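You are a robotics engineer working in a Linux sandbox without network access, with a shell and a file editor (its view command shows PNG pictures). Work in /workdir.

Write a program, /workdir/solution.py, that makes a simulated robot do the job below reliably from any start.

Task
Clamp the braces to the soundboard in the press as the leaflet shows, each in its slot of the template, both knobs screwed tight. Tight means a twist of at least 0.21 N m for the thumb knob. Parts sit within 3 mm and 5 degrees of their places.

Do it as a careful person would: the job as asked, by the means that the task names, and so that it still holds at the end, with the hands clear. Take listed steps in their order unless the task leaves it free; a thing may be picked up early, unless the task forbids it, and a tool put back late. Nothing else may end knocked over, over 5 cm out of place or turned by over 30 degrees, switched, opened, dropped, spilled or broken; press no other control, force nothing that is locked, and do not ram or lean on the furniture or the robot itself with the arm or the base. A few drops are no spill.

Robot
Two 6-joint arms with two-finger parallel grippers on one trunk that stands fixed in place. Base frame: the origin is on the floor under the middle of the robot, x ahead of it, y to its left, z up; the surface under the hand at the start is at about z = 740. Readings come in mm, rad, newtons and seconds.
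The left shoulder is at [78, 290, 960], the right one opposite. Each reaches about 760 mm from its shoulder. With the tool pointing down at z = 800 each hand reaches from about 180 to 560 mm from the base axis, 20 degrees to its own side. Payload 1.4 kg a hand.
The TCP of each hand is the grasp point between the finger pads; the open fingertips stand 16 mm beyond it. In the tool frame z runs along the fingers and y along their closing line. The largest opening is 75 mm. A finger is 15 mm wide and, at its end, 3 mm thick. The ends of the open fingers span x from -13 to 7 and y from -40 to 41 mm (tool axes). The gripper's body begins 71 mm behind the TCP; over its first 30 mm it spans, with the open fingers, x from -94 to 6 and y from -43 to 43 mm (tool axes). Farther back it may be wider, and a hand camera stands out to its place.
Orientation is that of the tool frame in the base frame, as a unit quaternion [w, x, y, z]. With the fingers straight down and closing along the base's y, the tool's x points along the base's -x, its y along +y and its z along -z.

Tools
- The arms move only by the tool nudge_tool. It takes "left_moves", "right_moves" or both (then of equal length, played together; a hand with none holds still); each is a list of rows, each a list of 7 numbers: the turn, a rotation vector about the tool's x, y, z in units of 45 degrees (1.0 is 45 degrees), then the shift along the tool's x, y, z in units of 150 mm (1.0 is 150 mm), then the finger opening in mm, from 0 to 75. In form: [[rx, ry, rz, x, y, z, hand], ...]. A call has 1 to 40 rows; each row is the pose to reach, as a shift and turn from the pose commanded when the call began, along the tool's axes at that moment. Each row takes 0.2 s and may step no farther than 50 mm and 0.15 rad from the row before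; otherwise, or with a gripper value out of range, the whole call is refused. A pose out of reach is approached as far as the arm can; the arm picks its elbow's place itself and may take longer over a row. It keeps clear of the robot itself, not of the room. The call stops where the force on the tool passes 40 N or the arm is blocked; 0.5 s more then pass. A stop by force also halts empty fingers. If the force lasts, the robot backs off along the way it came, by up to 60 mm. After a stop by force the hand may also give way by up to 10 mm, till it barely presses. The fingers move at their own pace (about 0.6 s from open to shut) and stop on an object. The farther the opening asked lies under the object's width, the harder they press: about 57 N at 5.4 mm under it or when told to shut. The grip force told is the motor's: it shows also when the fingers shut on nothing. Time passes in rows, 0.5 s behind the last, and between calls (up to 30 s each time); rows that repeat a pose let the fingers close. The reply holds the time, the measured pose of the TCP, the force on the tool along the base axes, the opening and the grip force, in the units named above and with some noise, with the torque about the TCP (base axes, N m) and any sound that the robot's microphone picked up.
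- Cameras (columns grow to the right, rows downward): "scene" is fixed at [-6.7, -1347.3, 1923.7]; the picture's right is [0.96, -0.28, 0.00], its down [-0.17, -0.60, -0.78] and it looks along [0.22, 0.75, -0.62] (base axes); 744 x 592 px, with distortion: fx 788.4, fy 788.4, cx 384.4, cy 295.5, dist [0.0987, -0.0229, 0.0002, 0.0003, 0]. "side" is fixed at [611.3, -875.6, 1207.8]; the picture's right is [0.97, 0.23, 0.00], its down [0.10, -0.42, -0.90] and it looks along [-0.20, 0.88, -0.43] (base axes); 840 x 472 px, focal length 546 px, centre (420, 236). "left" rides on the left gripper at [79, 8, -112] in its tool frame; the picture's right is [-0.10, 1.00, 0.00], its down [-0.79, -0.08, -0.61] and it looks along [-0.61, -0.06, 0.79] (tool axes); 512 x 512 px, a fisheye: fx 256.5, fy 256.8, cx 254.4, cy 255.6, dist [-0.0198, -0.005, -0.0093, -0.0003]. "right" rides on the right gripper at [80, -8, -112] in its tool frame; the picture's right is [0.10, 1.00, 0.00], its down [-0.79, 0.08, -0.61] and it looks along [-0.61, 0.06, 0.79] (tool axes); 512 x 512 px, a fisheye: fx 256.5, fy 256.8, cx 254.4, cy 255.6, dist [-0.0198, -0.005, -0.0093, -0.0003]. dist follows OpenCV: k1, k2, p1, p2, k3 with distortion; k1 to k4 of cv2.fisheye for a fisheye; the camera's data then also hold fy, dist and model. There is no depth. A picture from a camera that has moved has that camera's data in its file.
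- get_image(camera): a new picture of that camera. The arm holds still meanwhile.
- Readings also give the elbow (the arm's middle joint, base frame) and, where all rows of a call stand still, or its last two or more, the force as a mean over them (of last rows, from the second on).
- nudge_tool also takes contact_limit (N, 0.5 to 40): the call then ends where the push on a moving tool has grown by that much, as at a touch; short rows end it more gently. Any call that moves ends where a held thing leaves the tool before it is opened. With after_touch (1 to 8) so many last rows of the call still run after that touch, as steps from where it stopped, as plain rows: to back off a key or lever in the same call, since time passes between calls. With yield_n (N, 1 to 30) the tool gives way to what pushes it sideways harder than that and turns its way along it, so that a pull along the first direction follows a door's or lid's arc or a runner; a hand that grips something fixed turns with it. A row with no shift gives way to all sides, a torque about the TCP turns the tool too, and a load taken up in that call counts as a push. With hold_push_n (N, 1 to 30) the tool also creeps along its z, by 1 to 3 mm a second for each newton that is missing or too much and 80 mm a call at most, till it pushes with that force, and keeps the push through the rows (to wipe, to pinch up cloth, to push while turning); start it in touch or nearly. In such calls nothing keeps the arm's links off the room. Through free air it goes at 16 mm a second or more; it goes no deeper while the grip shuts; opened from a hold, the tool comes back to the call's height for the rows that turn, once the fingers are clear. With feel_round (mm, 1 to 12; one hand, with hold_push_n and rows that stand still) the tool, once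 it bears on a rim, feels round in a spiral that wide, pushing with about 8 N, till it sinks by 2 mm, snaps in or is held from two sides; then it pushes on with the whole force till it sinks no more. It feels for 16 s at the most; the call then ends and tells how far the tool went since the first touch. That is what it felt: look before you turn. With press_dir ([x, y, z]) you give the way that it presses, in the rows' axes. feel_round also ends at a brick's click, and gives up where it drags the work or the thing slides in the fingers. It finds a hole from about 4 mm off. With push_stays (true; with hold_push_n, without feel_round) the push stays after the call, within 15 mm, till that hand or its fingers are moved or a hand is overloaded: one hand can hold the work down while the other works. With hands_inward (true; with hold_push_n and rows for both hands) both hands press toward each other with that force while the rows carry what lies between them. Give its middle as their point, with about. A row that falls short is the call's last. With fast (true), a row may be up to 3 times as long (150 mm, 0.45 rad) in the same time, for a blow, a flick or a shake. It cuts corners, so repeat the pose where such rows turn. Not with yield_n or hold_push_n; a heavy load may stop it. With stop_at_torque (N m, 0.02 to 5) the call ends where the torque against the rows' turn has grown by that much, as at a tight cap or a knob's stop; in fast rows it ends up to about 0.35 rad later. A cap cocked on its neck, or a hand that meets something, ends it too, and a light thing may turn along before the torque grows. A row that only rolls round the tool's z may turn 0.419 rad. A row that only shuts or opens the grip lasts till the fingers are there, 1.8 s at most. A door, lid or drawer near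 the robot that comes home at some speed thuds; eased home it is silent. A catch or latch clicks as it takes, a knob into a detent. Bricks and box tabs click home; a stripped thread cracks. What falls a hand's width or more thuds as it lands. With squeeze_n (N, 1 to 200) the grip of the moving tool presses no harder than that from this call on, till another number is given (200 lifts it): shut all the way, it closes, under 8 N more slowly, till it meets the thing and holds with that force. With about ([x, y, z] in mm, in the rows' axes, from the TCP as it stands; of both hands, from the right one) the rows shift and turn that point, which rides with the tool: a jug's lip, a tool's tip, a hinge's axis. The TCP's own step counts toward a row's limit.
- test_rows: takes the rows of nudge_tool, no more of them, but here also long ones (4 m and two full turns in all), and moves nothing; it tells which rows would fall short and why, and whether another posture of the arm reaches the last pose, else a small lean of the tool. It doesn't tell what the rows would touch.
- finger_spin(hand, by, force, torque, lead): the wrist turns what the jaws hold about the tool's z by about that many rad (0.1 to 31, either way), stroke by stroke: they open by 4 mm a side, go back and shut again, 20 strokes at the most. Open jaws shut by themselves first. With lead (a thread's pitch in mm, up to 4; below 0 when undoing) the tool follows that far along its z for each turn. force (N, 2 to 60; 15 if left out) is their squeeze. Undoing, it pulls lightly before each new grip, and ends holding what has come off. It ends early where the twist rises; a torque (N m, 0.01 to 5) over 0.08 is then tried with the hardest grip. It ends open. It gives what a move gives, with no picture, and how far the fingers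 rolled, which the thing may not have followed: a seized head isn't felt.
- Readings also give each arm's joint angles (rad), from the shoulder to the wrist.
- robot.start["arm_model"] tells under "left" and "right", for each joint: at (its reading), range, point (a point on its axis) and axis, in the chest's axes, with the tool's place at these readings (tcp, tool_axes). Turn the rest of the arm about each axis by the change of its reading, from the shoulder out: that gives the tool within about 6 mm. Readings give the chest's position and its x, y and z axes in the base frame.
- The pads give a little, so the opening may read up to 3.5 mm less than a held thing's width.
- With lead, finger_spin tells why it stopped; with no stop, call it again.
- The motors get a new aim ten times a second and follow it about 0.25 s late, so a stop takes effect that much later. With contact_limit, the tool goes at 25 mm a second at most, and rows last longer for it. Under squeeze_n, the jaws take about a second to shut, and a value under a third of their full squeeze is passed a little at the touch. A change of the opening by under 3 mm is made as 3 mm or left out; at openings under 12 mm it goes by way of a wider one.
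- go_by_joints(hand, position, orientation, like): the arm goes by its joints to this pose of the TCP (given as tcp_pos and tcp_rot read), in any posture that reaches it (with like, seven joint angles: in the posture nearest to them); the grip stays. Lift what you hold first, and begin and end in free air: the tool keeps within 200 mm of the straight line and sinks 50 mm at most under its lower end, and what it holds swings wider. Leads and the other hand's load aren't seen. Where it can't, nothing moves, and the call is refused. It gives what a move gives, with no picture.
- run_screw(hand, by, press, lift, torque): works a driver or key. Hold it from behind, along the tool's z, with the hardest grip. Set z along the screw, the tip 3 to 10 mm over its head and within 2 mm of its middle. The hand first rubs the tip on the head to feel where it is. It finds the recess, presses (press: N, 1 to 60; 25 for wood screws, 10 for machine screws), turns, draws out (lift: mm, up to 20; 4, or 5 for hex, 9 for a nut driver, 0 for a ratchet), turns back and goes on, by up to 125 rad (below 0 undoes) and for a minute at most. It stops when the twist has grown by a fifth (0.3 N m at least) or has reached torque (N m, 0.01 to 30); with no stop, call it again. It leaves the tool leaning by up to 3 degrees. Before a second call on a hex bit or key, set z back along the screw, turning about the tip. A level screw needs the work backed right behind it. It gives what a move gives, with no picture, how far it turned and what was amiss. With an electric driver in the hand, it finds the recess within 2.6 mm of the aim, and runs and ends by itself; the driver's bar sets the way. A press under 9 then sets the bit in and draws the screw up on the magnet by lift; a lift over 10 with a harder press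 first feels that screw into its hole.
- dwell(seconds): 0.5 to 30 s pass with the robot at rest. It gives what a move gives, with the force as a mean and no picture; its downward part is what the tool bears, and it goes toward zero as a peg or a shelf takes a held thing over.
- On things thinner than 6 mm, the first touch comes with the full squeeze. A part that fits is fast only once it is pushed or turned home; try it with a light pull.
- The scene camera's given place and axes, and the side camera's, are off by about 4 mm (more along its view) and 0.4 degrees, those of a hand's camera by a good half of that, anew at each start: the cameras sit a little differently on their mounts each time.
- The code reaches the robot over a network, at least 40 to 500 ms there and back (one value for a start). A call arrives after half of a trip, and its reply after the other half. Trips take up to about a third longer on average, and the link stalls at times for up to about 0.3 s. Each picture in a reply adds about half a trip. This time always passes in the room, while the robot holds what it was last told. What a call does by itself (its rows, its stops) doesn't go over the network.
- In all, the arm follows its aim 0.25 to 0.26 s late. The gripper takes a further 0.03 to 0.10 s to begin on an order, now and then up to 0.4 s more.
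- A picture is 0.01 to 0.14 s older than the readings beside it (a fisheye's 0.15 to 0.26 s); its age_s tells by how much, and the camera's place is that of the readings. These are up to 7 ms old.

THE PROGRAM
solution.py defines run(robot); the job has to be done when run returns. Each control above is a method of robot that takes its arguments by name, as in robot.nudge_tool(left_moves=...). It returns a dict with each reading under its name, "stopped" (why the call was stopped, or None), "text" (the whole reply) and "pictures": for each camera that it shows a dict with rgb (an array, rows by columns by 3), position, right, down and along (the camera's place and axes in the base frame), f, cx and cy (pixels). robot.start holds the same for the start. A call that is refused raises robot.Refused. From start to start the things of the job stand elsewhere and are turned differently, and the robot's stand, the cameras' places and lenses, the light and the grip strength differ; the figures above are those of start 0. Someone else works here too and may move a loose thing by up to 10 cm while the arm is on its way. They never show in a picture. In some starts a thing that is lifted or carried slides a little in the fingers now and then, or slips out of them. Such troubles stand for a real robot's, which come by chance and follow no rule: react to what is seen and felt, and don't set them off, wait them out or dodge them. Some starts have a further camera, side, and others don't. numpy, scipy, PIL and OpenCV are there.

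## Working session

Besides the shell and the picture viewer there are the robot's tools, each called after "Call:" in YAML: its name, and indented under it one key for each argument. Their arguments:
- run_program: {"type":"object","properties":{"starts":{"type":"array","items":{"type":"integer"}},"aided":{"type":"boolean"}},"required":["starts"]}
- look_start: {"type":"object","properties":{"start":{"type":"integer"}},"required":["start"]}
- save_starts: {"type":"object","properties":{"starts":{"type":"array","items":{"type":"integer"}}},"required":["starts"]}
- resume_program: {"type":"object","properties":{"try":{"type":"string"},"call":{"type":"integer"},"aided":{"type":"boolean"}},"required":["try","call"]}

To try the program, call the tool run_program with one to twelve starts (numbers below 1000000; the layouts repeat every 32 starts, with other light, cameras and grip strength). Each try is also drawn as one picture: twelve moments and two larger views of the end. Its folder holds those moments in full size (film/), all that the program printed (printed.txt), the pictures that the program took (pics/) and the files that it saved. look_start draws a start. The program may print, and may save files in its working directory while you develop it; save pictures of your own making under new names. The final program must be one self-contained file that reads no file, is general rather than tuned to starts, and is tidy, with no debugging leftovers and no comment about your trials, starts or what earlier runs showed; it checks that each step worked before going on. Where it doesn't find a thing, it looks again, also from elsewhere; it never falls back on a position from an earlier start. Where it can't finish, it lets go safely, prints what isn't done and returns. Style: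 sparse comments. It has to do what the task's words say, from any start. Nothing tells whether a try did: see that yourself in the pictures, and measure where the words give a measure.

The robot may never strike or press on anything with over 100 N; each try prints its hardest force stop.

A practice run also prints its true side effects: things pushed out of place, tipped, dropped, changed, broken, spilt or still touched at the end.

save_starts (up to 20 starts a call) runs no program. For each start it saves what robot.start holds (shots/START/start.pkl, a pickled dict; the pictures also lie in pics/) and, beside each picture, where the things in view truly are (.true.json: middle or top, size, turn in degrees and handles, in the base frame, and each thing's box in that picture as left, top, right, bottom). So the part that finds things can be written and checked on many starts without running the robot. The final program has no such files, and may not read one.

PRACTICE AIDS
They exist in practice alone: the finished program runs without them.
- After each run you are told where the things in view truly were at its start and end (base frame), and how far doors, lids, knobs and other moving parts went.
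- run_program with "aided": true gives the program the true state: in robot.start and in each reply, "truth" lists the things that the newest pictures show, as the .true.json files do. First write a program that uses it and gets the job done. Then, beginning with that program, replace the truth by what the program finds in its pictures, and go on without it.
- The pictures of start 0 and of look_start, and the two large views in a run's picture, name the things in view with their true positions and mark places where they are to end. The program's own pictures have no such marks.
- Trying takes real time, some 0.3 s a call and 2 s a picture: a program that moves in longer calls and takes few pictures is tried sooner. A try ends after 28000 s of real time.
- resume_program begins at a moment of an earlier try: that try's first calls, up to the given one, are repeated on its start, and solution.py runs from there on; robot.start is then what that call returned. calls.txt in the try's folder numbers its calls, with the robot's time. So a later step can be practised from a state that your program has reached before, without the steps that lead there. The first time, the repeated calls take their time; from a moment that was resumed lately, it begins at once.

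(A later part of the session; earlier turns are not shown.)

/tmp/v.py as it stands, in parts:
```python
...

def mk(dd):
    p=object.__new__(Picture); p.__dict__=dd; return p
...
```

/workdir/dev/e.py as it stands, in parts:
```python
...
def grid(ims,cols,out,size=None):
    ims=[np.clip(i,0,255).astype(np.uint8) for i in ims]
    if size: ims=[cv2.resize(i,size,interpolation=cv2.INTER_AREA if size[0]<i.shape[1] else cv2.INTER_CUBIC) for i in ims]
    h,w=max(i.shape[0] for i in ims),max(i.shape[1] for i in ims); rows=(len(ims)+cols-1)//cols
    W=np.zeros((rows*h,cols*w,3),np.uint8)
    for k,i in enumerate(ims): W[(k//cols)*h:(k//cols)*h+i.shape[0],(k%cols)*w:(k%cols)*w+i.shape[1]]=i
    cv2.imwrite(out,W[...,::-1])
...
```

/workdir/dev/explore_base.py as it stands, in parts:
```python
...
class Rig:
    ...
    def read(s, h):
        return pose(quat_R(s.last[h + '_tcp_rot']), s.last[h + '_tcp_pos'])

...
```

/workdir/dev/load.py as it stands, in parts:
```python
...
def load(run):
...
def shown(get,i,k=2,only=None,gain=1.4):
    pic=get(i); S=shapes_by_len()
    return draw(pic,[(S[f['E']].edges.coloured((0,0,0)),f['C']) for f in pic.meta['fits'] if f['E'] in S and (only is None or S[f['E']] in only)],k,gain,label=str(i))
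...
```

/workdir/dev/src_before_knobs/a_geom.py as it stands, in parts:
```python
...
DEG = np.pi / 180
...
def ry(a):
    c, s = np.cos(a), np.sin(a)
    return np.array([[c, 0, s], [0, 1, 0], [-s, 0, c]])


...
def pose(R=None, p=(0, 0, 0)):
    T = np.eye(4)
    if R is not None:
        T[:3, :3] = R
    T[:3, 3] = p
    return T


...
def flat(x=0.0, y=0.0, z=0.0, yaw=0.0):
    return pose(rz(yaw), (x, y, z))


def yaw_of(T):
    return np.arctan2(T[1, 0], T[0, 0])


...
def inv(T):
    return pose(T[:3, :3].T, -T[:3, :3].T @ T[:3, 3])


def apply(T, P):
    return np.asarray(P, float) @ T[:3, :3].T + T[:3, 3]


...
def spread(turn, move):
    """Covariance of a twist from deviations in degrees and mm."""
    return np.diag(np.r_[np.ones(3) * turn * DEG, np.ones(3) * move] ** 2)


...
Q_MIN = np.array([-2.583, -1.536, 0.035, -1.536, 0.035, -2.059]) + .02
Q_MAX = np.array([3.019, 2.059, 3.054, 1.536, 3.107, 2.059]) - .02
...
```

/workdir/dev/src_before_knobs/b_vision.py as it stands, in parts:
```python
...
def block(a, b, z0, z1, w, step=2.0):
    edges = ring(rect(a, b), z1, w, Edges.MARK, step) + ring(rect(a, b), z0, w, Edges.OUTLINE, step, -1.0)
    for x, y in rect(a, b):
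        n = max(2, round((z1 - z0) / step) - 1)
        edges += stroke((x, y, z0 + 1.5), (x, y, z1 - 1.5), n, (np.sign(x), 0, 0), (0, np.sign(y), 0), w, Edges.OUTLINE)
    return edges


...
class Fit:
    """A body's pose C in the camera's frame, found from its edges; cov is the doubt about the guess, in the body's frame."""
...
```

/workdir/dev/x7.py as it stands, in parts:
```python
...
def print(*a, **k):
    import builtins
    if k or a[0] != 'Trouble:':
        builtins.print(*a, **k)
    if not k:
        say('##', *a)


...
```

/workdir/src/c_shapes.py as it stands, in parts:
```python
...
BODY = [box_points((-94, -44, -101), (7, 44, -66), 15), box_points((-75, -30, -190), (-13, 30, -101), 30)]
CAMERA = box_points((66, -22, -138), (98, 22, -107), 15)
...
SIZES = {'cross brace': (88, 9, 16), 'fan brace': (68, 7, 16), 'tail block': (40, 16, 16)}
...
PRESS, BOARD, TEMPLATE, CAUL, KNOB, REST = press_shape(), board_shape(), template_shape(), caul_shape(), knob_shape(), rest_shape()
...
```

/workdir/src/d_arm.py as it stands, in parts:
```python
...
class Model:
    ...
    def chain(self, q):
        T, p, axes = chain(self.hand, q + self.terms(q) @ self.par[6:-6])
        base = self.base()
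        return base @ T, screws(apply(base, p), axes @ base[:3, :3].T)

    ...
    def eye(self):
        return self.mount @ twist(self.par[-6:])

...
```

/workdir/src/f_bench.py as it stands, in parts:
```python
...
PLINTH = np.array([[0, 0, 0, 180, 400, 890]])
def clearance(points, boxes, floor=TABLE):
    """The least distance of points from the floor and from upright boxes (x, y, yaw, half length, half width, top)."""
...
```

```bash
cd /workdir && python3 - <<'EOF'
s=open('/tmp/v.py').read()
s=s[:s.index('def mk(dd)')]+'''
out=[];rows=[]
for d in D:
    if 'proud' not in d: continue
    a,b,h=SIZES[d['n']]; E=block(a,b,.85,h-.85,(0,0,0),1.5); E=E[E.P[:,2]>8]
    half=a/2; fits=[]; pic=d['pic']; seat=d['guess']
    for u,v in itertools.product((0,4,7),repeat=2):
        X=seat@pose(ry((v-u)/2/half),(0,0,(u+v)/2))
        fits.append(Fit(pic,E,X,spread(np.array([1,.7/half/DEG,.3]),np.array([.4,.4,.7]))))
    f=max(fits,key=lambda f:f.good*f.share); eye=inv(seat)[:3,3]
    z=lambda f:apply(inv(seat)@f.C,[[half,0,0],[-half,0,0]])[:,2]
    bad=[t['centre'][2] for t in d['truth'] if t['name']==d['n'] and t['centre'][2]>775]
    out.append(f"{d['run'][-2:]} {d['i']} {d['n'][:3]} el{np.degrees(np.arctan2(eye[2]-16,np.hypot(*eye[:2]))):.0f} {'end' if abs(eye[0])>abs(eye[1]) else 'BRD'} {z(fits[0]).round(1)} {fits[0].share:.2f} best {z(f).round(1)} {f.share:.2f} {bad or ''}")
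    if not bad and fits[0].share>.6: rows.append(z(fits[0]))
print('\\n'.join('   '.join(out[k:k+2]) for k in range(0,len(out),2))); print(np.mean(rows),np.std(rows))
'''
open('/tmp/v2.py','w').write(s)
EOF
python3 /tmp/v2.py
```

```text
t1 53 cro el28 end [0.6 0.2] 0.96 best [0.6 0.2] 0.96    t1 61 cro el23 end [0.5 0.3] 1.00 best [0.5 0.3] 1.00 
t1 70 fan el21 BRD [0.7 0.3] 0.66 best [0.7 0.3] 0.66    t1 85 fan el11 BRD [0.8 0.9] 0.90 best [0.8 0.9] 0.90 
10 42 cro el40 end [0.5 0.2] 0.97 best [0.5 0.2] 0.97    10 50 cro el29 end [ 0.6 -0.1] 0.96 best [ 0.6 -0.1] 0.96 
10 59 fan el42 BRD [-1.1 -1.2] 0.51 best [-1.1 -1.2] 0.51 [777.0]   12 51 cro el40 end [0.5 0.1] 0.97 best [0.5 0.1] 0.97 
15 56 cro el27 end [0.3 0.6] 0.98 best [0.3 0.6] 0.98    15 64 cro el48 end [ 0.4 -0.4] 0.97 best [2.9 0.3] 0.98 
15 72 fan el39 BRD [-1.  -1.2] 0.50 best [5.  4.3] 0.84 [781.0]   16 44 cro el44 end [0.6 0.5] 0.97 best [0.6 0.5] 0.97 
16 52 cro el34 end [0.5 0.3] 0.99 best [0.5 0.3] 0.99    16 60 fan el40 BRD [-1.7 -0.9] 0.52 best [-1.7 -0.9] 0.52 [777.0]
19 70 cro el28 end [-0.   0.1] 1.00 best [-0.   0.1] 1.00    19 81 cro el41 end [-0.8  0.5] 0.98 best [-0.8  0.5] 0.98 
19 93 cro el36 end [0.7 0.3] 0.98 best [0.7 0.3] 0.98    19 102 fan el42 BRD [-0.  -0.2] 0.98 best [-0.  -0.2] 0.98 
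19 111 fan el36 end [-0.2  0.3] 0.90 best [-0.2  0.3] 0.90    19 120 fan el31 end [-0.1  0.5] 0.82 best [-0.1  0.5] 0.82 
19 130 fan el46 end [ 0.5 -0.3] 0.79 best [ 0.5 -0.3] 0.79    19 141 tai el38 BRD [0.5 0.2] 0.90 best [0.5 0.2] 0.90 
t4 68 cro el34 end [0.2 0.1] 1.00 best [0.2 0.1] 1.00    t4 78 cro el27 end [0.7 0.6] 1.00 best [0.7 0.6] 1.00 
t4 87 fan el10 BRD [0.7 0.2] 0.63 best [0.7 0.2] 0.63    t4 140 fan el23 BRD [0.8 0.5] 0.86 best [0.8 0.5] 0.86 
t6 60 cro el45 end [ 0.5 -0.5] 0.96 best [ 0.5 -0.5] 0.96    t6 69 cro el29 end [ 0.5 -0.2] 1.00 best [ 0.5 -0.2] 1.00 
t6 78 fan el11 BRD [0.8 0.5] 0.61 best [0.8 0.5] 0.61    t7 64 cro el41 end [0.3 0.3] 1.00 best [0.3 0.3] 1.00 
t7 72 cro el46 end [ 0.4 -0.4] 0.97 best [2.8 0.2] 0.98    t7 79 fan el68 end [0.6 0. ] 0.80 best [0.6 0. ] 0.80 
t7 92 fan el87 end [-0.2 -0.4] 0.91 best [-0.2 -0.4] 0.91    t7 100 fan el31 end [-0.2  0.3] 0.84 best [-0.2  0.3] 0.84 
t7 107 fan el54 end [ 0.2 -0.1] 0.79 best [ 0.2 -0.1] 0.79    t7 116 tai el26 end [0.6 1. ] 1.00 best [0.6 1. ] 1.00 
t9 49 cro el44 end [-0.1  0.1] 1.00 best [-0.1  0.1] 1.00    t9 57 cro el27 end [0.1 0.5] 0.95 best [0.1 0.5] 0.95 
t9 67 fan el11 BRD [0.7 0.7] 0.66 best [0.7 0.7] 0.66    t9 76 fan el29 end [-0.2  0.4] 0.96 best [-0.2  0.4] 0.96 
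t9 84 fan el31 BRD [0.8 0.5] 0.95 best [0.8 0.5] 0.95    t9 92 tai el42 end [0.6 0.8] 0.78 best [0.6 0.8] 0.78 
0.3015828002723506 0.37205308424987804
```

```bash
cd /workdir && cat > /tmp/w.py <<'EOF'
exec(open('/workdir/dev/load.py').read())
for run,c in (('022_start2',101),('022_start7',305)):
    R,get=load(run)
    for s in R['sends']:
        if c-2<=s['call']<=c+1: print(run,s['call'],s['hand'],s['held'],'q0',(s['q0']/DEG).round(),'aim',(s['aims'][-1]/DEG).round(),'got',(s['q']/DEG).round(),chain(s['hand'],s['aims'][-1])[0][:3,3].round(),chain(s['hand'],s['q'])[0][:3,3].round(), len(s['aims']))
print(Q_MIN/DEG,Q_MAX/DEG)
EOF
python3 /tmp/w.py; grep -B3 -m1 "out of reach" runs/022_start2/log.txt | cut -c1-200;  grep -B3 -m1 "out of reach" runs/022_start7/log.txt | cut -c1-200; sed -n '/took caul/,$p' runs/022_start19/log.txt | cut -c1-150 | head -30
```

```text
022_start2 99 right None q0 [11. 19. 97. 65. 88.  3.] aim [ 6. 56. 35. 85. 88.  4.] got [ 6. 56. 35. 85. 88.  4.] [ 517. -242.  924.] [ 516. -241.  923.] 4
022_start2 101 right None q0 [ 6. 56. 35. 85. 88.  4.] aim [ 54. -18. 164. -11.  89.   5.] got [ 54. -20. 162.  -6.  90.   5.] [211. -81. 843.] [209. -83. 850.] 5
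022_start2 102 right None q0 [ 54. -20. 162.  -6.  90.   5.] aim [ 55. -20. 162.  -6.  90.   5.] got [ 54. -20. 162.  -7.  90.   5.] [210. -81. 851.] [212. -79. 853.] 2
022_start7 303 right None q0 [16. 60. 52. 69. 85. 96.] aim [-17.   8. 131.  41.  91.  -2.] got [-17.   9. 131.  41.  91.  -2.] [ 266. -365.  833.] [ 265. -369.  832.] 5
022_start7 305 right None q0 [-17.   9. 131.  41.  91.  -2.] aim [-44.  20. 132.  44.  79.  30.] got [-44.  20. 132.  47.  80.  30.] [ 222. -381.  804.] [ 216. -378.  813.] 5
022_start7 306 right None q0 [-44.  20. 132.  47.  80.  30.] aim [-44.  20. 132.  47.  79.  30.] got [-44.  20. 132.  46.  80.  30.] [ 217. -378.  813.] [ 221. -382.  810.] 2
[-146.85  -86.86   20.64  -86.86    3.15 -116.83] [171.83 116.83 173.84  86.86 176.87 116.83]
[169s c96 p30] done the template real 149
[174s c98 p31] scan [ 330 -250] ['cros16@234,-66 0.83', 'fan 16@501,-526 0.75', 'fan 16@423,-457 0.71', 'tail16@284,-469 0.61']
[176s c100 p32] scan [ 500 -250] ['cros16@623,-288 0.81', 'fan 16@483,-298 0.83']
[180s c101 p32] ## Trouble: the right arm was stopped: out of reach
[456s c302 p79] proud fan brace [ 0.55 -0.25] [0.92, 0.8, 0.78, 0.74, 0.72] [([520, -106, 774], -84, 0)]
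[456s c302 p79] done fan brace 1 real 437
[459s c304 p80] scan [ 222. -353.] ['fan 16@223,-354 0.79']
[462s c305 p80] ## Trouble: the right arm was stopped: out of reach
[1194s c687 p143] took caul right tilt 40 [ 0.    0.   18.75] span 22 width 21.8 calls 10
[1209s c696 p144]    mend 7 [0.13 1.31 0.52 0.04 0.01 0.  ]
[1209s c697 p145]    keys [ 0.78 -0.72  1.75  0.78 -1.25  3.36] shares [0.71, 0.72, 1.0]
[1212s c699 p146]    keys [ 2.49 -0.31  1.3   2.49 -1.34  1.05] shares [0.74, 0.74, 0.99]
[1227s c708 p147]    mend 7 [0.76 1.12 0.13 0.   0.34 0.  ]
[1227s c709 p148]    keys [ 0.67 -1.12  2.85  0.69 -2.07  5.95] shares [0.74, 0.74, 1.0]
[1229s c711 p149]    keys [ 0.97 -1.23  1.24  0.98 -1.9   3.11] shares [0.73, 0.73, 1.0]
[1244s c720 p150]    mend 7 [ 0.51 -0.87 -0.   -0.16  0.   -0.01]
[1257s c728 p151]    mend 7 [-0.33  0.82  1.57  0.    0.24 -0.06]
[1269s c736 p152]    mend 7 [-0.96  1.02  1.13 -0.24  0.45 -0.06]
[1269s c737 p153]    keys [ 1.43 -2.47  4.04  1.47 -3.61  8.51] shares [0.76, 0.99]
[1272s c739 p154]    keys [ 1.88 -3.3   1.2   1.9  -4.13  4.57] shares [0.74, 0.74, 1.0]
[1286s c748 p155]    mend 7 [-0.31 -0.41  0.45  0.    0.56 -0.07]
[1297s c756 p156]    mend 7 [ 0.28  0.77  0.13  0.    0.54 -0.08]
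[1297s c757 p157]    keys [ 0.33  0.    1.32  0.38 -1.    6.38] shares [0.71, 0.71, 1.0]
[1300s c759 p158]    keys [ 2.4  -0.67  1.54  2.42 -2.07  4.43] shares [0.73, 0.73, 0.99]
[1317s c768 p159]    mend 7 [ 0.57  0.05  0.44 -0.47  0.34 -0.05]
[1329s c776 p160]    mend 7 [-0.56 -0.35  0.18 -0.17  0.   -0.22]
[1340s c783 p161]    mend 6 [-0.15 -0.05  0.27 -0.26 -0.25 -0.26]
[1340s c784 p162]    keys [ 1.35 -0.64  7.83  1.37 -1.74  4.99] shares [0.72, 0.73, 0.99]
[1343s c786 p163]    keys [ 0.41 -0.21  3.49  0.42 -0.88  1.4 ] shares [0.74, 0.73, 0.99]
[1357s c795 p164]    mend 7 [-0.22  0.69  0.22 -0.02  0.   -0.26]
[1364s c800 p165]    mend 4 [-0.34 -0.03 -0.26 -0.09 -0.23 -0.32]
[1368s c803 p166]    mend 2 [-0.19 -0.24 -0.24  0.    0.   -0.34]
[1368s c804 p167]    keys [ 0.41 -1.49  4.09  0.41 -0.83  2.79] shares [0.73, 0.73, 0.99]
[1371s c806 p168]    keys [ 0.2  -1.24  3.67  0.2  -0.45  2.82] shares [0.72, 0.72, 0.99]
[1381s c812 p169]    mend 4 [-0.11  0.03  0.01  0.04  0.   -0.46]
[1393s c820 p170]    mend 7 [ 0.03  1.11  0.79  0.23  0.   -0.44]
[1406s c828 p171]    mend 7 [-0.46 -0.49 -0.29  0.24 -0.12 -0.38]
[1406s c829 p172]    keys [ 0.56 -0.36  2.52  0.57  0.11  1.11] shares [0.73, 0.72, 0.98]
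```

```bash
cd /workdir && cat > /tmp/w.py <<'EOF'
exec(open('/workdir/dev/load.py').read())
for hand,q in (('right',[54,-20,162,-6,90,5]),('right',[54,-18,164,-11,89,5]),('right',[-44,20,132,47,80,30]),('right',[-44,20,132,44,79,30])):
    T,p,ax=chain(hand,np.array(q)*DEG); print(clearance(apply(T,CAMERA),PLINTH,0).round(),apply(T,CAMERA).min(0).round(),clearance(apply(T,np.vstack(BODY)),PLINTH,0).round(),p[3:5].round().ravel())
R,get=load('022_start19')
for i in list(range(143,165))+list(range(191,202)):
    m=R['pics'][i]; F=m['fits']; t=[t for t in m['truth'] if t['name']=='clear caul']
    if len(F)>=2 and F[-1]['E']==len(PRESS.edges.P) and t:
        t=t[0]; X=flat(535,-60,764,np.pi/2)@inv(F[-1]['C'])@F[0]['C']; 
        print(i,t['centre'],t['yaw'],t['tilt'],(apply(X,[0,0,17])-t['centre']).round(1),'yaw',round(yaw_of(X)/DEG,1),'up',(X[:2,2]/DEG).round(1),[round(f['share'],2) for f in F])
ims=[shown(get,i,1) for i in (143,145,160,168)]
grid([shown(get,i,2)[100:900] for i in (145,168)],2,'/tmp/a.png',(768,600))
EOF
python3 /tmp/w.py;  sed -n '/took caul/,$p' runs/022_start19/log.txt | sed -n '/Trouble/,/done the caul/p' | cut -c1-130 | head -24
```

```text
-34.0 [  90. -228.  856.] 2.0 [ 135. -197. 1052.  165. -155.  999.]
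-44.0 [  90. -227.  846.] -7.0 [ 134. -199. 1042.  164. -156.  989.]
46.0 [ 183. -373.  934.] 7.0 [ 260. -493. 1020.  243. -477.  950.]
41.0 [ 187. -375.  929.] 12.0 [ 260. -493. 1020.  246. -479.  949.]
144 [537.0, -66.0, 833.0] -91.0 1 [ 0.1 -1.4  1.2] yaw 89.2 up [0.2 0.9] [0.72, 0.73, 0.99]
145 [536.0, -57.0, 827.0] -90.0 1 [ 0.1 -2.1  1.6] yaw 90.1 up [0.5 0.4] [0.71, 0.72, 1.0]
146 [536.0, -56.0, 826.0] -90.0 1 [ 0.1 -1.5  1.2] yaw 90.2 up [ 0.8 -0.1] [0.74, 0.74, 0.99]
147 [536.0, -56.0, 826.0] -90.0 1 [-0.3 -1.4  1.2] yaw 90.2 up [0.8 0. ] [0.76, 0.99]
148 [537.0, -58.0, 829.0] -90.0 1 [-0.2 -1.1  1.4] yaw 90.2 up [0.7 0.7] [0.74, 0.74, 1.0]
149 [537.0, -57.0, 827.0] -90.0 1 [-0.2 -1.9  1.2] yaw 90.1 up [0.9 0.4] [0.73, 0.73, 1.0]
150 [537.0, -57.0, 827.0] -90.0 1 [-0.2 -2.2  1.3] yaw 90.1 up [0.9 0.4] [0.72, 0.72, 0.99]
151 [536.0, -56.0, 831.0] -90.0 2 [-0.2 -2.3  1.1] yaw 90.4 up [1.8 0.1] [0.73, 0.73, 0.98]
152 [538.0, -56.0, 829.0] -90.0 3 [ 0.1 -2.2  1.1] yaw 90.4 up [2.1 0.7] [0.74, 0.74, 0.99]
153 [539.0, -57.0, 831.0] -90.0 3 [-0.3 -1.3  1.3] yaw 90.2 up [2.2 1. ] [0.76, 0.99]
154 [540.0, -56.0, 828.0] -90.0 3 [-0.6 -1.9  0.9] yaw 90.2 up [2.2 0.7] [0.74, 0.74, 1.0]
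155 [541.0, -55.0, 827.0] -90.0 2 [-0.2 -1.9  1.5] yaw 90.3 up [1.8 0.7] [0.76, 1.0]
156 [536.0, -58.0, 829.0] -90.0 3 [ 0.4 -1.3  0.9] yaw 90.5 up [2.3 1.1] [0.73, 0.74, 0.99]
157 [536.0, -58.0, 829.0] -90.0 3 [ 0.2 -1.3  0.8] yaw 90.2 up [2.4 1.1] [0.71, 0.71, 1.0]
158 [537.0, -56.0, 828.0] -90.0 3 [ 0.1 -1.4  1. ] yaw 90.3 up [2.5 0.6] [0.73, 0.73, 0.99]
159 [542.0, -54.0, 834.0] -90.0 2 [-0.6 -1.8  1.2] yaw 90.2 up [1.7 0.3] [0.74, 0.74, 1.0]
160 [537.0, -57.0, 833.0] -90.0 2 [-0.  -2.1  0.5] yaw 90.5 up [2.2 0.8] [0.75, 0.99]
161 [539.0, -59.0, 830.0] -90.0 4 [-0.4 -2.1  1.7] yaw 89.9 up [ 3.5 -0.1] [0.76, 0.98]
162 [538.0, -57.0, 832.0] -90.0 4 [-0.7 -1.8  0.4] yaw 90.2 up [ 3.8 -0.6] [0.72, 0.73, 0.99]
163 [537.0, -58.0, 827.0] -90.0 4 [-0.2 -1.7  1.4] yaw 90.1 up [ 4.3 -0.4] [0.74, 0.73, 0.99]
164 [538.0, -57.0, 831.0] -90.0 4 [ 0.  -1.9  0.9] yaw 90.2 up [ 3.8 -0.5] [0.73, 0.73, 0.99]
194 [538.0, -64.0, 832.0] -91.0 2 [-0.5 -0.5  1.4] yaw 89.5 up [1.2 0.6] [0.74, 0.74, 1.0]
195 [537.0, -56.0, 831.0] -90.0 1 [-0.4 -1.5  1.3] yaw 90.4 up [0.7 0.8] [0.76, 1.0]
196 [536.0, -58.0, 828.0] -90.0 2 [ 0.2 -1.8  1.7] yaw 90.5 up [0.6 1.2] [0.73, 0.73, 0.99]
197 [537.0, -59.0, 829.0] -90.0 2 [-0.4 -1.5  0.8] yaw 90.2 up [0.7 1.4] [0.74, 0.74, 1.0]
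198 [537.0, -59.0, 828.0] -90.0 2 [-0.5 -1.3  1.4] yaw 90.2 up [0.8 1.3] [0.74, 0.75, 0.99]
199 [536.0, -59.0, 829.0] -90.0 2 [ 0.2 -1.3  0.8] yaw 90.2 up [0.8 1.4] [0.73, 0.73, 0.99]
200 [537.0, -57.0, 828.0] -90.0 1 [ 0.1 -1.7  1.6] yaw 90.3 up [0.7 0.9] [0.76, 1.0]
201 [537.0, -58.0, 826.0] -90.0 2 [ 0.3 -2.1  1.3] yaw 89.8 up [1.8 0.1] [0.75, 1.0]
[1527s c913 p190] ## Trouble: the caul does not go onto the studs
[1547s c924 p191] again caul [ -0.01  -0.04   1.54 346.96 -54.74 739.03] [([343, -56, 757], -92, 0)]
[1564s c934 p193] took caul right tilt 40 [ 0.    0.   18.75] span 22 width 21.8 calls 10
[1579s c943 p194]    mend 7 [-0.26  0.93  0.61 -0.22  0.3   0.  ]
[1591s c951 p195]    mend 7 [-0.46 -0.91  0.17  0.    0.66  0.  ]
[1603s c959 p196]    mend 7 [ 1.31  0.55 -0.35  0.    0.74  0.  ]
[1603s c960 p197]    keys [-0.96 -0.8   0.5  -0.87 -1.93  7.1 ] shares [0.74, 0.74, 1.0]
[1605s c962 p198]    keys [-0.69 -0.78  0.4  -0.61 -1.85  6.46] shares [0.74, 0.75, 0.99]
[1619s c971 p199]    mend 7 [-0.57  1.08  1.06  0.    0.41  0.  ]
[1631s c979 p200]    mend 7 [ 0.23  1.98  1.32  0.32  0.   -0.01]
[1641s c985 p201]    mend 5 [-0.57 -0.04  0.29  0.   -0.04 -0.04]
[1641s c986 p202]    keys [ 1.75 -0.61  4.35  1.76 -1.11  2.61] shares [0.71, 0.71, 1.0]
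[1643s c988 p203]    keys [ 1.87  0.34  1.78  1.88 -1.15  1.52] shares [0.74, 0.74, 0.99]
[1646s c990 p204]    keys [ 1.22 -0.55  3.97  1.22 -1.    2.77] shares [0.75, 0.75, 1.0]
[1648s c992 p205]    keys [ 1.47  1.05  1.36  1.48 -0.99  2.48] shares [0.78, 0.99]
[1662s c1001 p206]    mend 7 [-0.55  1.   -0.47  0.    0.   -0.09]
[1670s c1007 p207]    mend 5 [-0.53 -0.19  0.13  0.    0.04 -0.04]
[1670s c1008 p208]    keys [ 0.76 -0.68  3.74  0.76 -1.24  4.56] shares [0.75, 0.75, 1.0]
[1673s c1010 p209]    keys [ 0.72  0.81  1.21  0.74 -0.9   3.36] shares [0.72, 0.72, 0.99]
[1682s c1015 p210]    mend 3 [ 0.26  0.02  0.19  0.    0.07 -0.06]
[1682s c1016 p211]    keys [-0.22 -0.51  3.35 -0.22 -1.22  4.3 ] shares [0.75, 0.75, 0.99]
[1685s c1018 p212]    keys [ 1.28  0.82  0.8   1.29 -1.74  1.85] shares [0.73, 0.73, 0.99]
[1697s c1025 p213]    mend 5 [-0.1  -0.24 -0.01 -0.03  0.   -0.06]
[1702s c1029 p214]    mend 3 [ 0.3  -0.4  -0.13  0.    0.17 -0.04]
```

View /tmp/a.png

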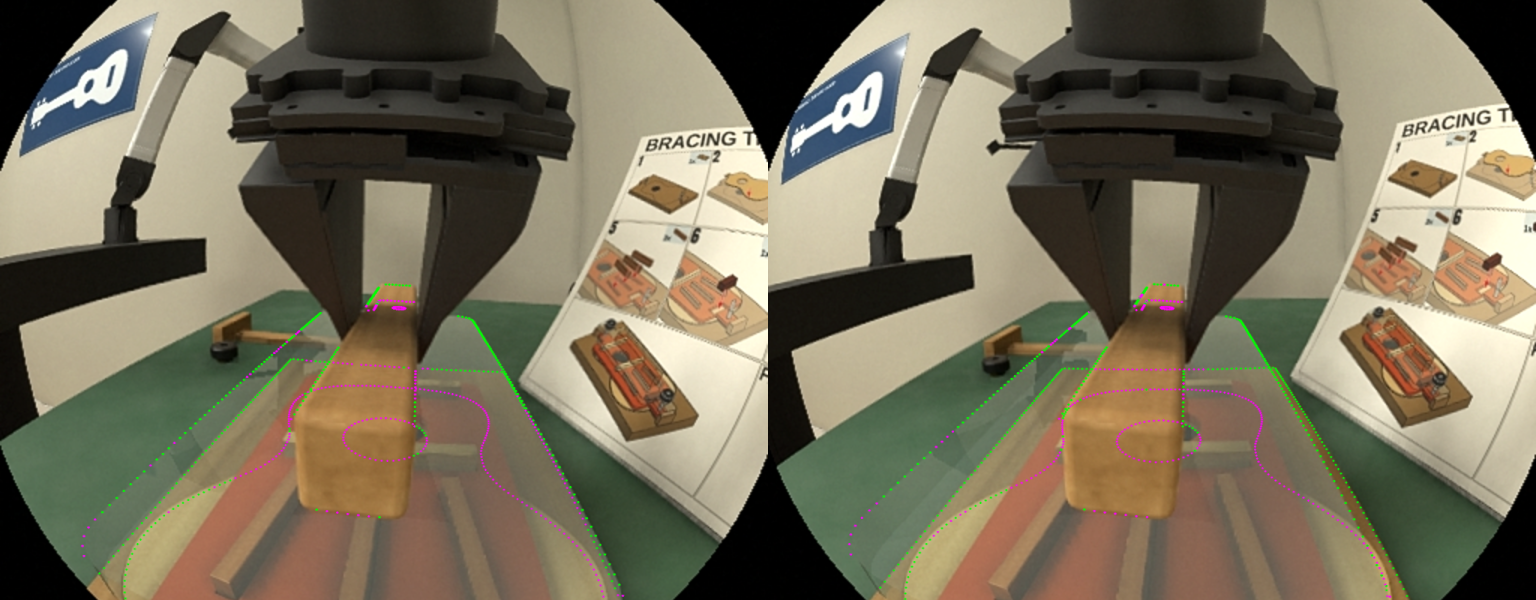

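```bash
cd /workdir && ls && wc -l src/* && cat mk.sh && cat src/a_geom.py src/b_vision.py
```

```text
__pycache__
dev
mk.sh
old
pics
runs
shots
solution.py
src
start0
t1.py
t2.py
v1.png
  193 src/a_geom.py
  183 src/b_vision.py
  151 src/c_shapes.py
  247 src/d_arm.py
  145 src/e_find.py
  166 src/f_bench.py
  130 src/g_plan.py
  202 src/h_hands.py
  255 src/i_job.py
 1672 total
#!/bin/bash
cd /workdir; if [ -n "$1" ]; then cat src/*.py dev/hook.py dev/$1.py > solution.py; else cat src/*.py > solution.py; fi
if [ -n "$2" ]; then python3 - "$2" <<'PY'
import sys,zlib,base64,pickle
d=open('runs/'+sys.argv[1],'rb').read(); print('resume at call',pickle.loads(d)[0])
open('solution.py','a').write('\nSTATE = %r\n'%base64.b64encode(zlib.compress(d)))
PY
fi
python3 -m py_compile solution.py && wc -l solution.py
"""Clamps the braces to the soundboard in the press, guided by the two hand cameras."""
import itertools

import cv2
import numpy as np
from scipy.interpolate import CubicSpline
from scipy.spatial.transform import Rotation

DEG = np.pi / 180
TABLE = 740.0
UP = np.array([0.0, 0.0, 1.0])


class Trouble(Exception):
    """A step that did not work out."""


# Geometry

def unit(v):
    v = np.asarray(v, float)
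    return v / np.linalg.norm(v, axis=-1, keepdims=True)


def rot(v):
    return cv2.Rodrigues(np.array(v, float))[0]


def rvec(R):
    return Rotation.from_matrix(R).as_rotvec()


def rx(a):
    c, s = np.cos(a), np.sin(a)
    return np.array([[1, 0, 0], [0, c, -s], [0, s, c]])


def ry(a):
    c, s = np.cos(a), np.sin(a)
    return np.array([[c, 0, s], [0, 1, 0], [-s, 0, c]])


def rz(a):
    c, s = np.cos(a), np.sin(a)
    return np.array([[c, -s, 0], [s, c, 0], [0, 0, 1]])


def pose(R=None, p=(0, 0, 0)):
    T = np.eye(4)
    if R is not None:
        T[:3, :3] = R
    T[:3, 3] = p
    return T


def shift(x=0.0, y=0.0, z=0.0):
    return pose(None, (x, y, z))


def flat(x=0.0, y=0.0, z=0.0, yaw=0.0):
    return pose(rz(yaw), (x, y, z))


def yaw_of(T):
    return np.arctan2(T[1, 0], T[0, 0])


def tilt_of(T):
    return np.arccos(np.clip(T[2, 2], -1, 1))


def inv(T):
    return pose(T[:3, :3].T, -T[:3, :3].T @ T[:3, 3])


def apply(T, P):
    return np.asarray(P, float) @ T[:3, :3].T + T[:3, 3]


def twist(x):
    return pose(rot(x[:3]), x[3:6])


def untwist(T):
    return np.r_[rvec(T[:3, :3]), T[:3, 3]]


def adjoint(T):
    """Carries a twist from the frame T to the frame that T is given in."""
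    R, p = T[:3, :3], T[:3, 3]
    A = np.zeros((6, 6))
    A[:3, :3] = A[3:, 3:] = R
    A[3:, :3] = np.array([[0, -p[2], p[1]], [p[2], 0, -p[0]], [-p[1], p[0], 0]]) @ R
    return A


def spread(turn, move):
    """Covariance of a twist from deviations in degrees and mm."""
    return np.diag(np.r_[np.ones(3) * turn * DEG, np.ones(3) * move] ** 2)


def carried(cov, T):
    A = adjoint(T)
    return A @ cov @ A.T


def apart(A, B):
    return float(np.linalg.norm(A[:2, 3] - B[:2, 3]))


def rect(a, b, x=0.0, y=0.0, turn=0.0):
    return np.array([[-a, -b], [a, -b], [a, b], [-a, b]]) / 2 @ rz(turn)[:2, :2].T + [x, y]


def circle(r, x=0.0, y=0.0, n=48):
    a = np.arange(n) * 2 * np.pi / n
    return np.c_[x + r * np.cos(a), y + r * np.sin(a)]


def lifted(poly, z):
    return np.c_[poly, np.full(len(poly), z)]


def resample(poly, step, gap=0.0):
    """Points along a closed polygon with their tangents, kept a gap away from its corners."""
    d = np.roll(poly, -1, 0) - poly
    seg = np.linalg.norm(d, axis=1)
    a, tan, seg = poly[seg > 1e-6], unit(d[seg > 1e-6]), seg[seg > 1e-6]
    ends = np.r_[0, np.cumsum(seg)]
    n = max(1, round(ends[-1] / step))
    s = (np.arange(n) + .5) * ends[-1] / n
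    sharp = ends[:-1][(tan * np.roll(tan, 1, 0)).sum(1) < .8]
    if gap and len(sharp):
        s = s[np.abs(s[:, None] - np.r_[sharp, sharp + ends[-1]]).min(1) > gap]
    i = np.searchsorted(ends, s) - 1
    return a[i] + tan[i] * (s - ends[i])[:, None], tan[i]


# Arm kinematics

SIDE = {'left': 1, 'right': -1}
SHOULDER = {hand: np.array([60.0, 300.0 * side, 960.0]) for hand, side in SIDE.items()}
UPPER, FORE, WRIST = 264.0, float(np.hypot(245, 60)), 74.0
CRANK = float(np.arctan2(60, 245))
TOOL = np.array([44.0, 0.0, 166.3])
Q_MIN = np.array([-2.583, -1.536, 0.035, -1.536, 0.035, -2.059]) + .02
Q_MAX = np.array([3.019, 2.059, 3.054, 1.536, 3.107, 2.059]) - .02
Q_MIN[2] = CRANK + .12
DOWN = np.diag([-1.0, 1.0, -1.0])


def chain(hand, q):
    """Tool pose, joint points and joint axes for six joint angles."""
    s = SIDE[hand]
    R = rz(-s * q[0])
    p0 = SHOULDER[hand]
    p1 = p0 + R[:, 0] * 20
    y = R[:, 1]
    R = R @ ry(q[1])
    p2 = p1 + R[:, 2] * UPPER
    R = R @ ry(q[2] - np.pi / 2)
    p3 = p2 + R @ [245, 0, 60]
    R = R @ ry(q[3] - np.pi / 2)
    p4 = p3 - R[:, 2] * WRIST
    roll = s * R[:, 0]
    R = R @ rx(s * (q[4] - np.pi / 2))
    spin = s * R[:, 2]
    R = R @ rz(s * q[5]) @ DOWN
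    return pose(R, p4 + R @ TOOL), np.array([p0, p1, p2, p3, p4, p4]), np.array([-s * UP, y, y, y, roll, spin])


def joints(hand, T):
    """Joint angles for tool poses (any leading axes), and the mm of stretch that the arm has left."""
    s = SIDE[hand]
    R = T[..., :3, :3]
    w = T[..., :3, 3] - R @ TOOL - SHOULDER[hand]
    a = np.arctan2(w[..., 1], w[..., 0])
    c, n = np.cos(a)[..., None], np.sin(a)[..., None]
    out, across = c * R[..., 0, :] + n * R[..., 1, :], c * R[..., 1, :] - n * R[..., 0, :]
    pitch = np.arctan2(-out[..., 2], -R[..., 2, 2])
    roll = np.arcsin(np.clip(across[..., 2], -1, 1))
    spin = np.arctan2(-across[..., 0], across[..., 1])
    u = np.hypot(w[..., 0], w[..., 1]) - 20 + WRIST * np.sin(pitch)
    v = w[..., 2] + WRIST * np.cos(pitch)
    d = np.hypot(u, v)
    bend = np.arccos(np.clip((d * d - UPPER ** 2 - FORE ** 2) / (2 * UPPER * FORE), -1, np.cos(.12)))
    lift = np.arctan2(u, v) - np.arctan2(FORE * np.sin(bend), UPPER + FORE * np.cos(bend))
    q = [-s * a, lift, bend + CRANK, pitch + np.pi - lift - bend - CRANK, np.pi / 2 + s * roll, s * spin]
    return np.stack(q, -1), UPPER + FORE - d


def screws(points, axes):
    return np.vstack([axes.T, np.cross(points, axes).T])


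# Pictures and edges

GAMMA = 1.75


class Picture:
    """A fisheye picture. T is the camera's pose, cov its uncertainty, free the pixels that are not covered."""

    def __init__(self, data):
        self.img = np.ascontiguousarray(data['rgb'], np.float32)
        self.f = np.array([data['f'], data['fy']], float)
        self.c = np.array([data['cx'], data['cy']], float)
        self.k = np.array(data['dist'], float)
        h, w = self.img.shape[:2]
        self.free = (np.hypot(*np.meshgrid(np.arange(w) - self.c[0], np.arange(h) - self.c[1])) < 1.02 * self.f[0]).astype(np.uint8)
        self.T, self.cov = np.eye(4), np.zeros((6, 6))

    def stretch(self, angle):
        u, k = np.minimum(angle, 1.3) ** 2, self.k
        return 1 + u * (k[0] + u * (k[1] + u * (k[2] + u * k[3])))

    def lens(self, P):
        r = np.hypot(P[:, 0], P[:, 1]) + 1e-9
        angle = np.arctan2(r, P[:, 2])
        return P[:, :2] * (angle * self.stretch(angle) / r)[:, None] * self.f + self.c

    def project(self, P):
        return self.lens(apply(inv(self.T), np.reshape(P, (-1, 3))))

    def on_plane(self, uv, z):
        d = (np.reshape(uv, (-1, 2)) - self.c) / self.f
        angle = r = np.hypot(d[:, 0], d[:, 1]) + 1e-9
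        for _ in range(5):
            angle = r / self.stretch(angle)
        ray = np.c_[d * (np.sin(angle) / r)[:, None], np.cos(angle)] @ self.T[:3, :3].T
        return self.T[:3, 3] + ray * ((z - self.T[2, 3]) / np.minimum(ray[:, 2], -1e-3))[:, None]

    def sample(self, uv, img=None, mode=cv2.INTER_LINEAR):
        uv = np.asarray(uv, np.float32)
        return cv2.remap(self.img if img is None else img, uv[..., 0], uv[..., 1], mode)

    def ortho(self, T, xs, ys):
        """Colours on a grid in the plane of T, and where they are seen."""
        X, Y = np.meshgrid(xs, ys)
        uv = self.project(apply(T, np.c_[X.ravel(), Y.ravel(), np.zeros(X.size)])).reshape(*X.shape, 2)
        return self.sample(uv), self.sample(uv, self.free, cv2.INTER_NEAREST) > 0

    def shadow(self, lumps, C, grow=0):
        """The pixels covered by convex lumps of points that lie at C in the camera's frame."""
        mask = np.zeros_like(self.free)
        for points in lumps:
            uv = np.clip(self.lens(apply(C, points)), -900, 1400)
            cv2.fillConvexPoly(mask, cv2.convexHull(np.round(uv * 8).astype(np.int32)), 1, shift=3)
        return cv2.dilate(mask, cv2.getStructuringElement(cv2.MORPH_ELLIPSE, (2 * grow + 1,) * 2))

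    def without(self, mask):
        pic = object.__new__(Picture)
        pic.__dict__.update(self.__dict__, free=self.free & (mask == 0))
        return pic


class Edges:
    """Points on a body's edges: place, tangent, the normals of both faces, colour step and kind."""
    OUTLINE, MARK, LINE = range(3)

    def __init__(self, P, T, N1, N2, w, kind):
        self.P, self.T, self.N1, self.N2, self.w = (np.broadcast_to(np.asarray(a, float), (len(P), 3)) for a in (P, T, N1, N2, w))
        self.kind = np.broadcast_to(kind, len(P))

    def fields(self):
        return self.P, self.T, self.N1, self.N2, self.w, self.kind

    def __add__(self, other):
        return Edges(*map(np.concatenate, zip(self.fields(), other.fields())))

    def __getitem__(self, keep):
        return Edges(*(a[keep] for a in self.fields()))

    def raised(self, z):
        return Edges(self.P + UP * z, *self.fields()[1:])

    def coloured(self, w):
        return Edges(*self.fields()[:4], w, self.kind)


def ring(poly, z, w, kind=Edges.MARK, step=3.0, up=1.0):
    """Edges along a level polygon that has its matter on the left."""
    p, t = resample(poly, step, 1.0)
    return Edges(lifted(p, z), lifted(t, 0), UP * up, lifted(t[:, ::-1] * [1, -1], 0), w, kind)


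def prism(poly, z0, z1, w, step=3.0):
    return ring(poly, z1, w, Edges.OUTLINE, step) + ring(poly, z0, w, Edges.OUTLINE, step, -1.0)


def moulded(poly, profile, w, step):
    """Silhouette edges of a body whose outline is inset by so much at each height."""
    p, t = resample(poly, step, 1.0 + profile[-1][0])
    out = lifted(t[:, ::-1] * [1, -1], 0)
    normals = [-UP] + [out * rise + UP * inward for inward, rise in unit(np.diff(profile, axis=0))] + [UP]
    rings = [Edges(lifted(p, z) - out * inset, lifted(t, 0), a, b, w, Edges.OUTLINE) for (inset, z), a, b in zip(profile, normals, normals[1:])]
    return sum(rings[1:], rings[0])


def stroke(a, b, n, facing, out, w, kind=Edges.MARK):
    return Edges(np.linspace(a, b, n), unit(np.subtract(b, a)), facing, out, w, kind)


def block(a, b, z0, z1, w, step=2.0):
    edges = ring(rect(a, b), z1, w, Edges.MARK, step) + ring(rect(a, b), z0, w, Edges.OUTLINE, step, -1.0)
    for x, y in rect(a, b):
        n = max(2, round((z1 - z0) / step) - 1)
        edges += stroke((x, y, z0 + 1.5), (x, y, z1 - 1.5), n, (np.sign(x), 0, 0), (0, np.sign(y), 0), w, Edges.OUTLINE)
    return edges


def locate(pic, E, C):
    """Indices, pixels, outward normals and pose derivatives of the edges that face the camera."""
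    eye = inv(C)[:3, 3] - E.P
    one, two = (eye * E.N1).sum(1) > 0, (eye * E.N2).sum(1) > 0
    X = apply(C, E.P)
    uv = pic.lens(X)
    free = pic.sample(uv[None], pic.free, cv2.INTER_NEAREST)[0] > 0
    idx = np.flatnonzero(np.where(E.kind == Edges.OUTLINE, one != two, one) & free)
    X, uv = X[idx], uv[idx]
    D = np.stack([(pic.lens(X + e) - uv) / .01 for e in np.eye(3) * .01], 2) @ C[:3, :3]
    n = unit(np.einsum('nij,nj->ni', D, E.T[idx])[:, ::-1] * [1, -1] + 1e-12)
    g = np.einsum('ni,nij->nj', n, D)
    out = E.N2[idx] + E.N1[idx] * (E.kind[idx] == Edges.OUTLINE)[:, None]
    sign = np.where((g * out).sum(1) < 0, -1.0, 1.0)[:, None]
    return idx, uv, n * sign, np.c_[np.cross(E.P[idx], g), g] * sign


def find_edges(pic, uv, n, w, line, reach):
    """Offset along n and strength of the best colour step, or dark line, near each pixel; where w is zero any step counts."""
    s = np.arange(-reach - 1.5, reach + 1.6, .5)
    grid = uv[:, None] + s[None, :, None] * n[:, None]
    along = n[:, None, ::-1] * [1, -1]
    v = sum(pic.sample(grid + k * along) for k in (-1.2, 0, 1.2)) / 3
    if reach < 4:
        level = v.mean(1, keepdims=True) + 5
        v = level * (v / level) ** GAMMA / GAMMA
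    v = v[:, :-2] * .25 + v[:, 1:-1] * .5 + v[:, 2:] * .25
    step = np.where(line[:, None, None], v[:, :-4] + v[:, 4:] - 2 * v[:, 2:-2], (v[:, :-4] + v[:, 1:-3] - v[:, 3:-1] - v[:, 4:]) / 2)
    score = np.where(w.any(1)[:, None], np.einsum('nsc,nc->ns', step, w), .6 * np.linalg.norm(step, axis=2))
    s = s[3:-3]
    free = pic.sample(grid[:, 3:-3], pic.free, cv2.INTER_NEAREST) > 0
    peak = np.zeros_like(free)
    peak[:, 1:-1] = (score[:, 1:-1] >= score[:, :-2]) & (score[:, 1:-1] > score[:, 2:]) & free[:, :-2] & free[:, 2:]
    i = np.arange(len(uv))
    j = np.clip((np.where(peak, score, 0) * np.exp(-(s / reach) ** 2)).argmax(1), 1, len(s) - 2)
    a, b, c = score[i, j - 1], score[i, j], score[i, j + 1]
    return s[j] + .25 * np.clip((a - c) / np.minimum(a - 2 * b + c, -1e-6), -1, 1), np.where(peak[i, j], b, 0)


class Fit:
    """A body's pose C in the camera's frame, found from its edges; cov is the doubt about the guess, in the body's frame."""

    def __init__(self, pic, E, guess, cov, reach=None):
        self.C, self.info, self.cov, self.good, self.share = guess, np.zeros((6, 6)), cov, 0, 0.0
        prior = np.linalg.inv(cov)
        idx, uv, n, J = locate(pic, E, guess)
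        if len(idx) < 8:
            return
        if reach is None:
            reach = min(36, 2.5 * np.sqrt(np.einsum('ni,ij,nj->n', J, cov, J).mean()))
        for reach in [r for r in (36, 25, 16, 10, 6, 4) if r < reach * 1.3] + [3, 2]:
            idx, uv, n, J = locate(pic, E, self.C)
            if len(idx) < 8:
                return
            off, strength = find_edges(pic, uv, n, E.w[idx], E.kind[idx] == Edges.LINE, reach)
            so_far, x = untwist(inv(guess) @ self.C), np.zeros(6)
            for soft in (reach * .6, reach * .3, reach * .2, max(reach * .12, .4)):
                weight = (strength > 3) / (1 + ((off - J @ x) / soft) ** 2) ** 2 / max(soft, .7) ** 2
                info = (J.T * weight) @ J
                x = np.linalg.solve(info + prior, (J.T * weight) @ off - prior @ so_far)
            self.C = self.C @ twist(x)
        good = (strength > 3) & (np.abs(off - J @ x) < .8)
        self.info, self.cov = info, np.linalg.inv(info + prior)
        self.good, self.share = int(good.sum()), float(good.mean())
        self.seen, self.hits, self.strength = idx, good, strength
```

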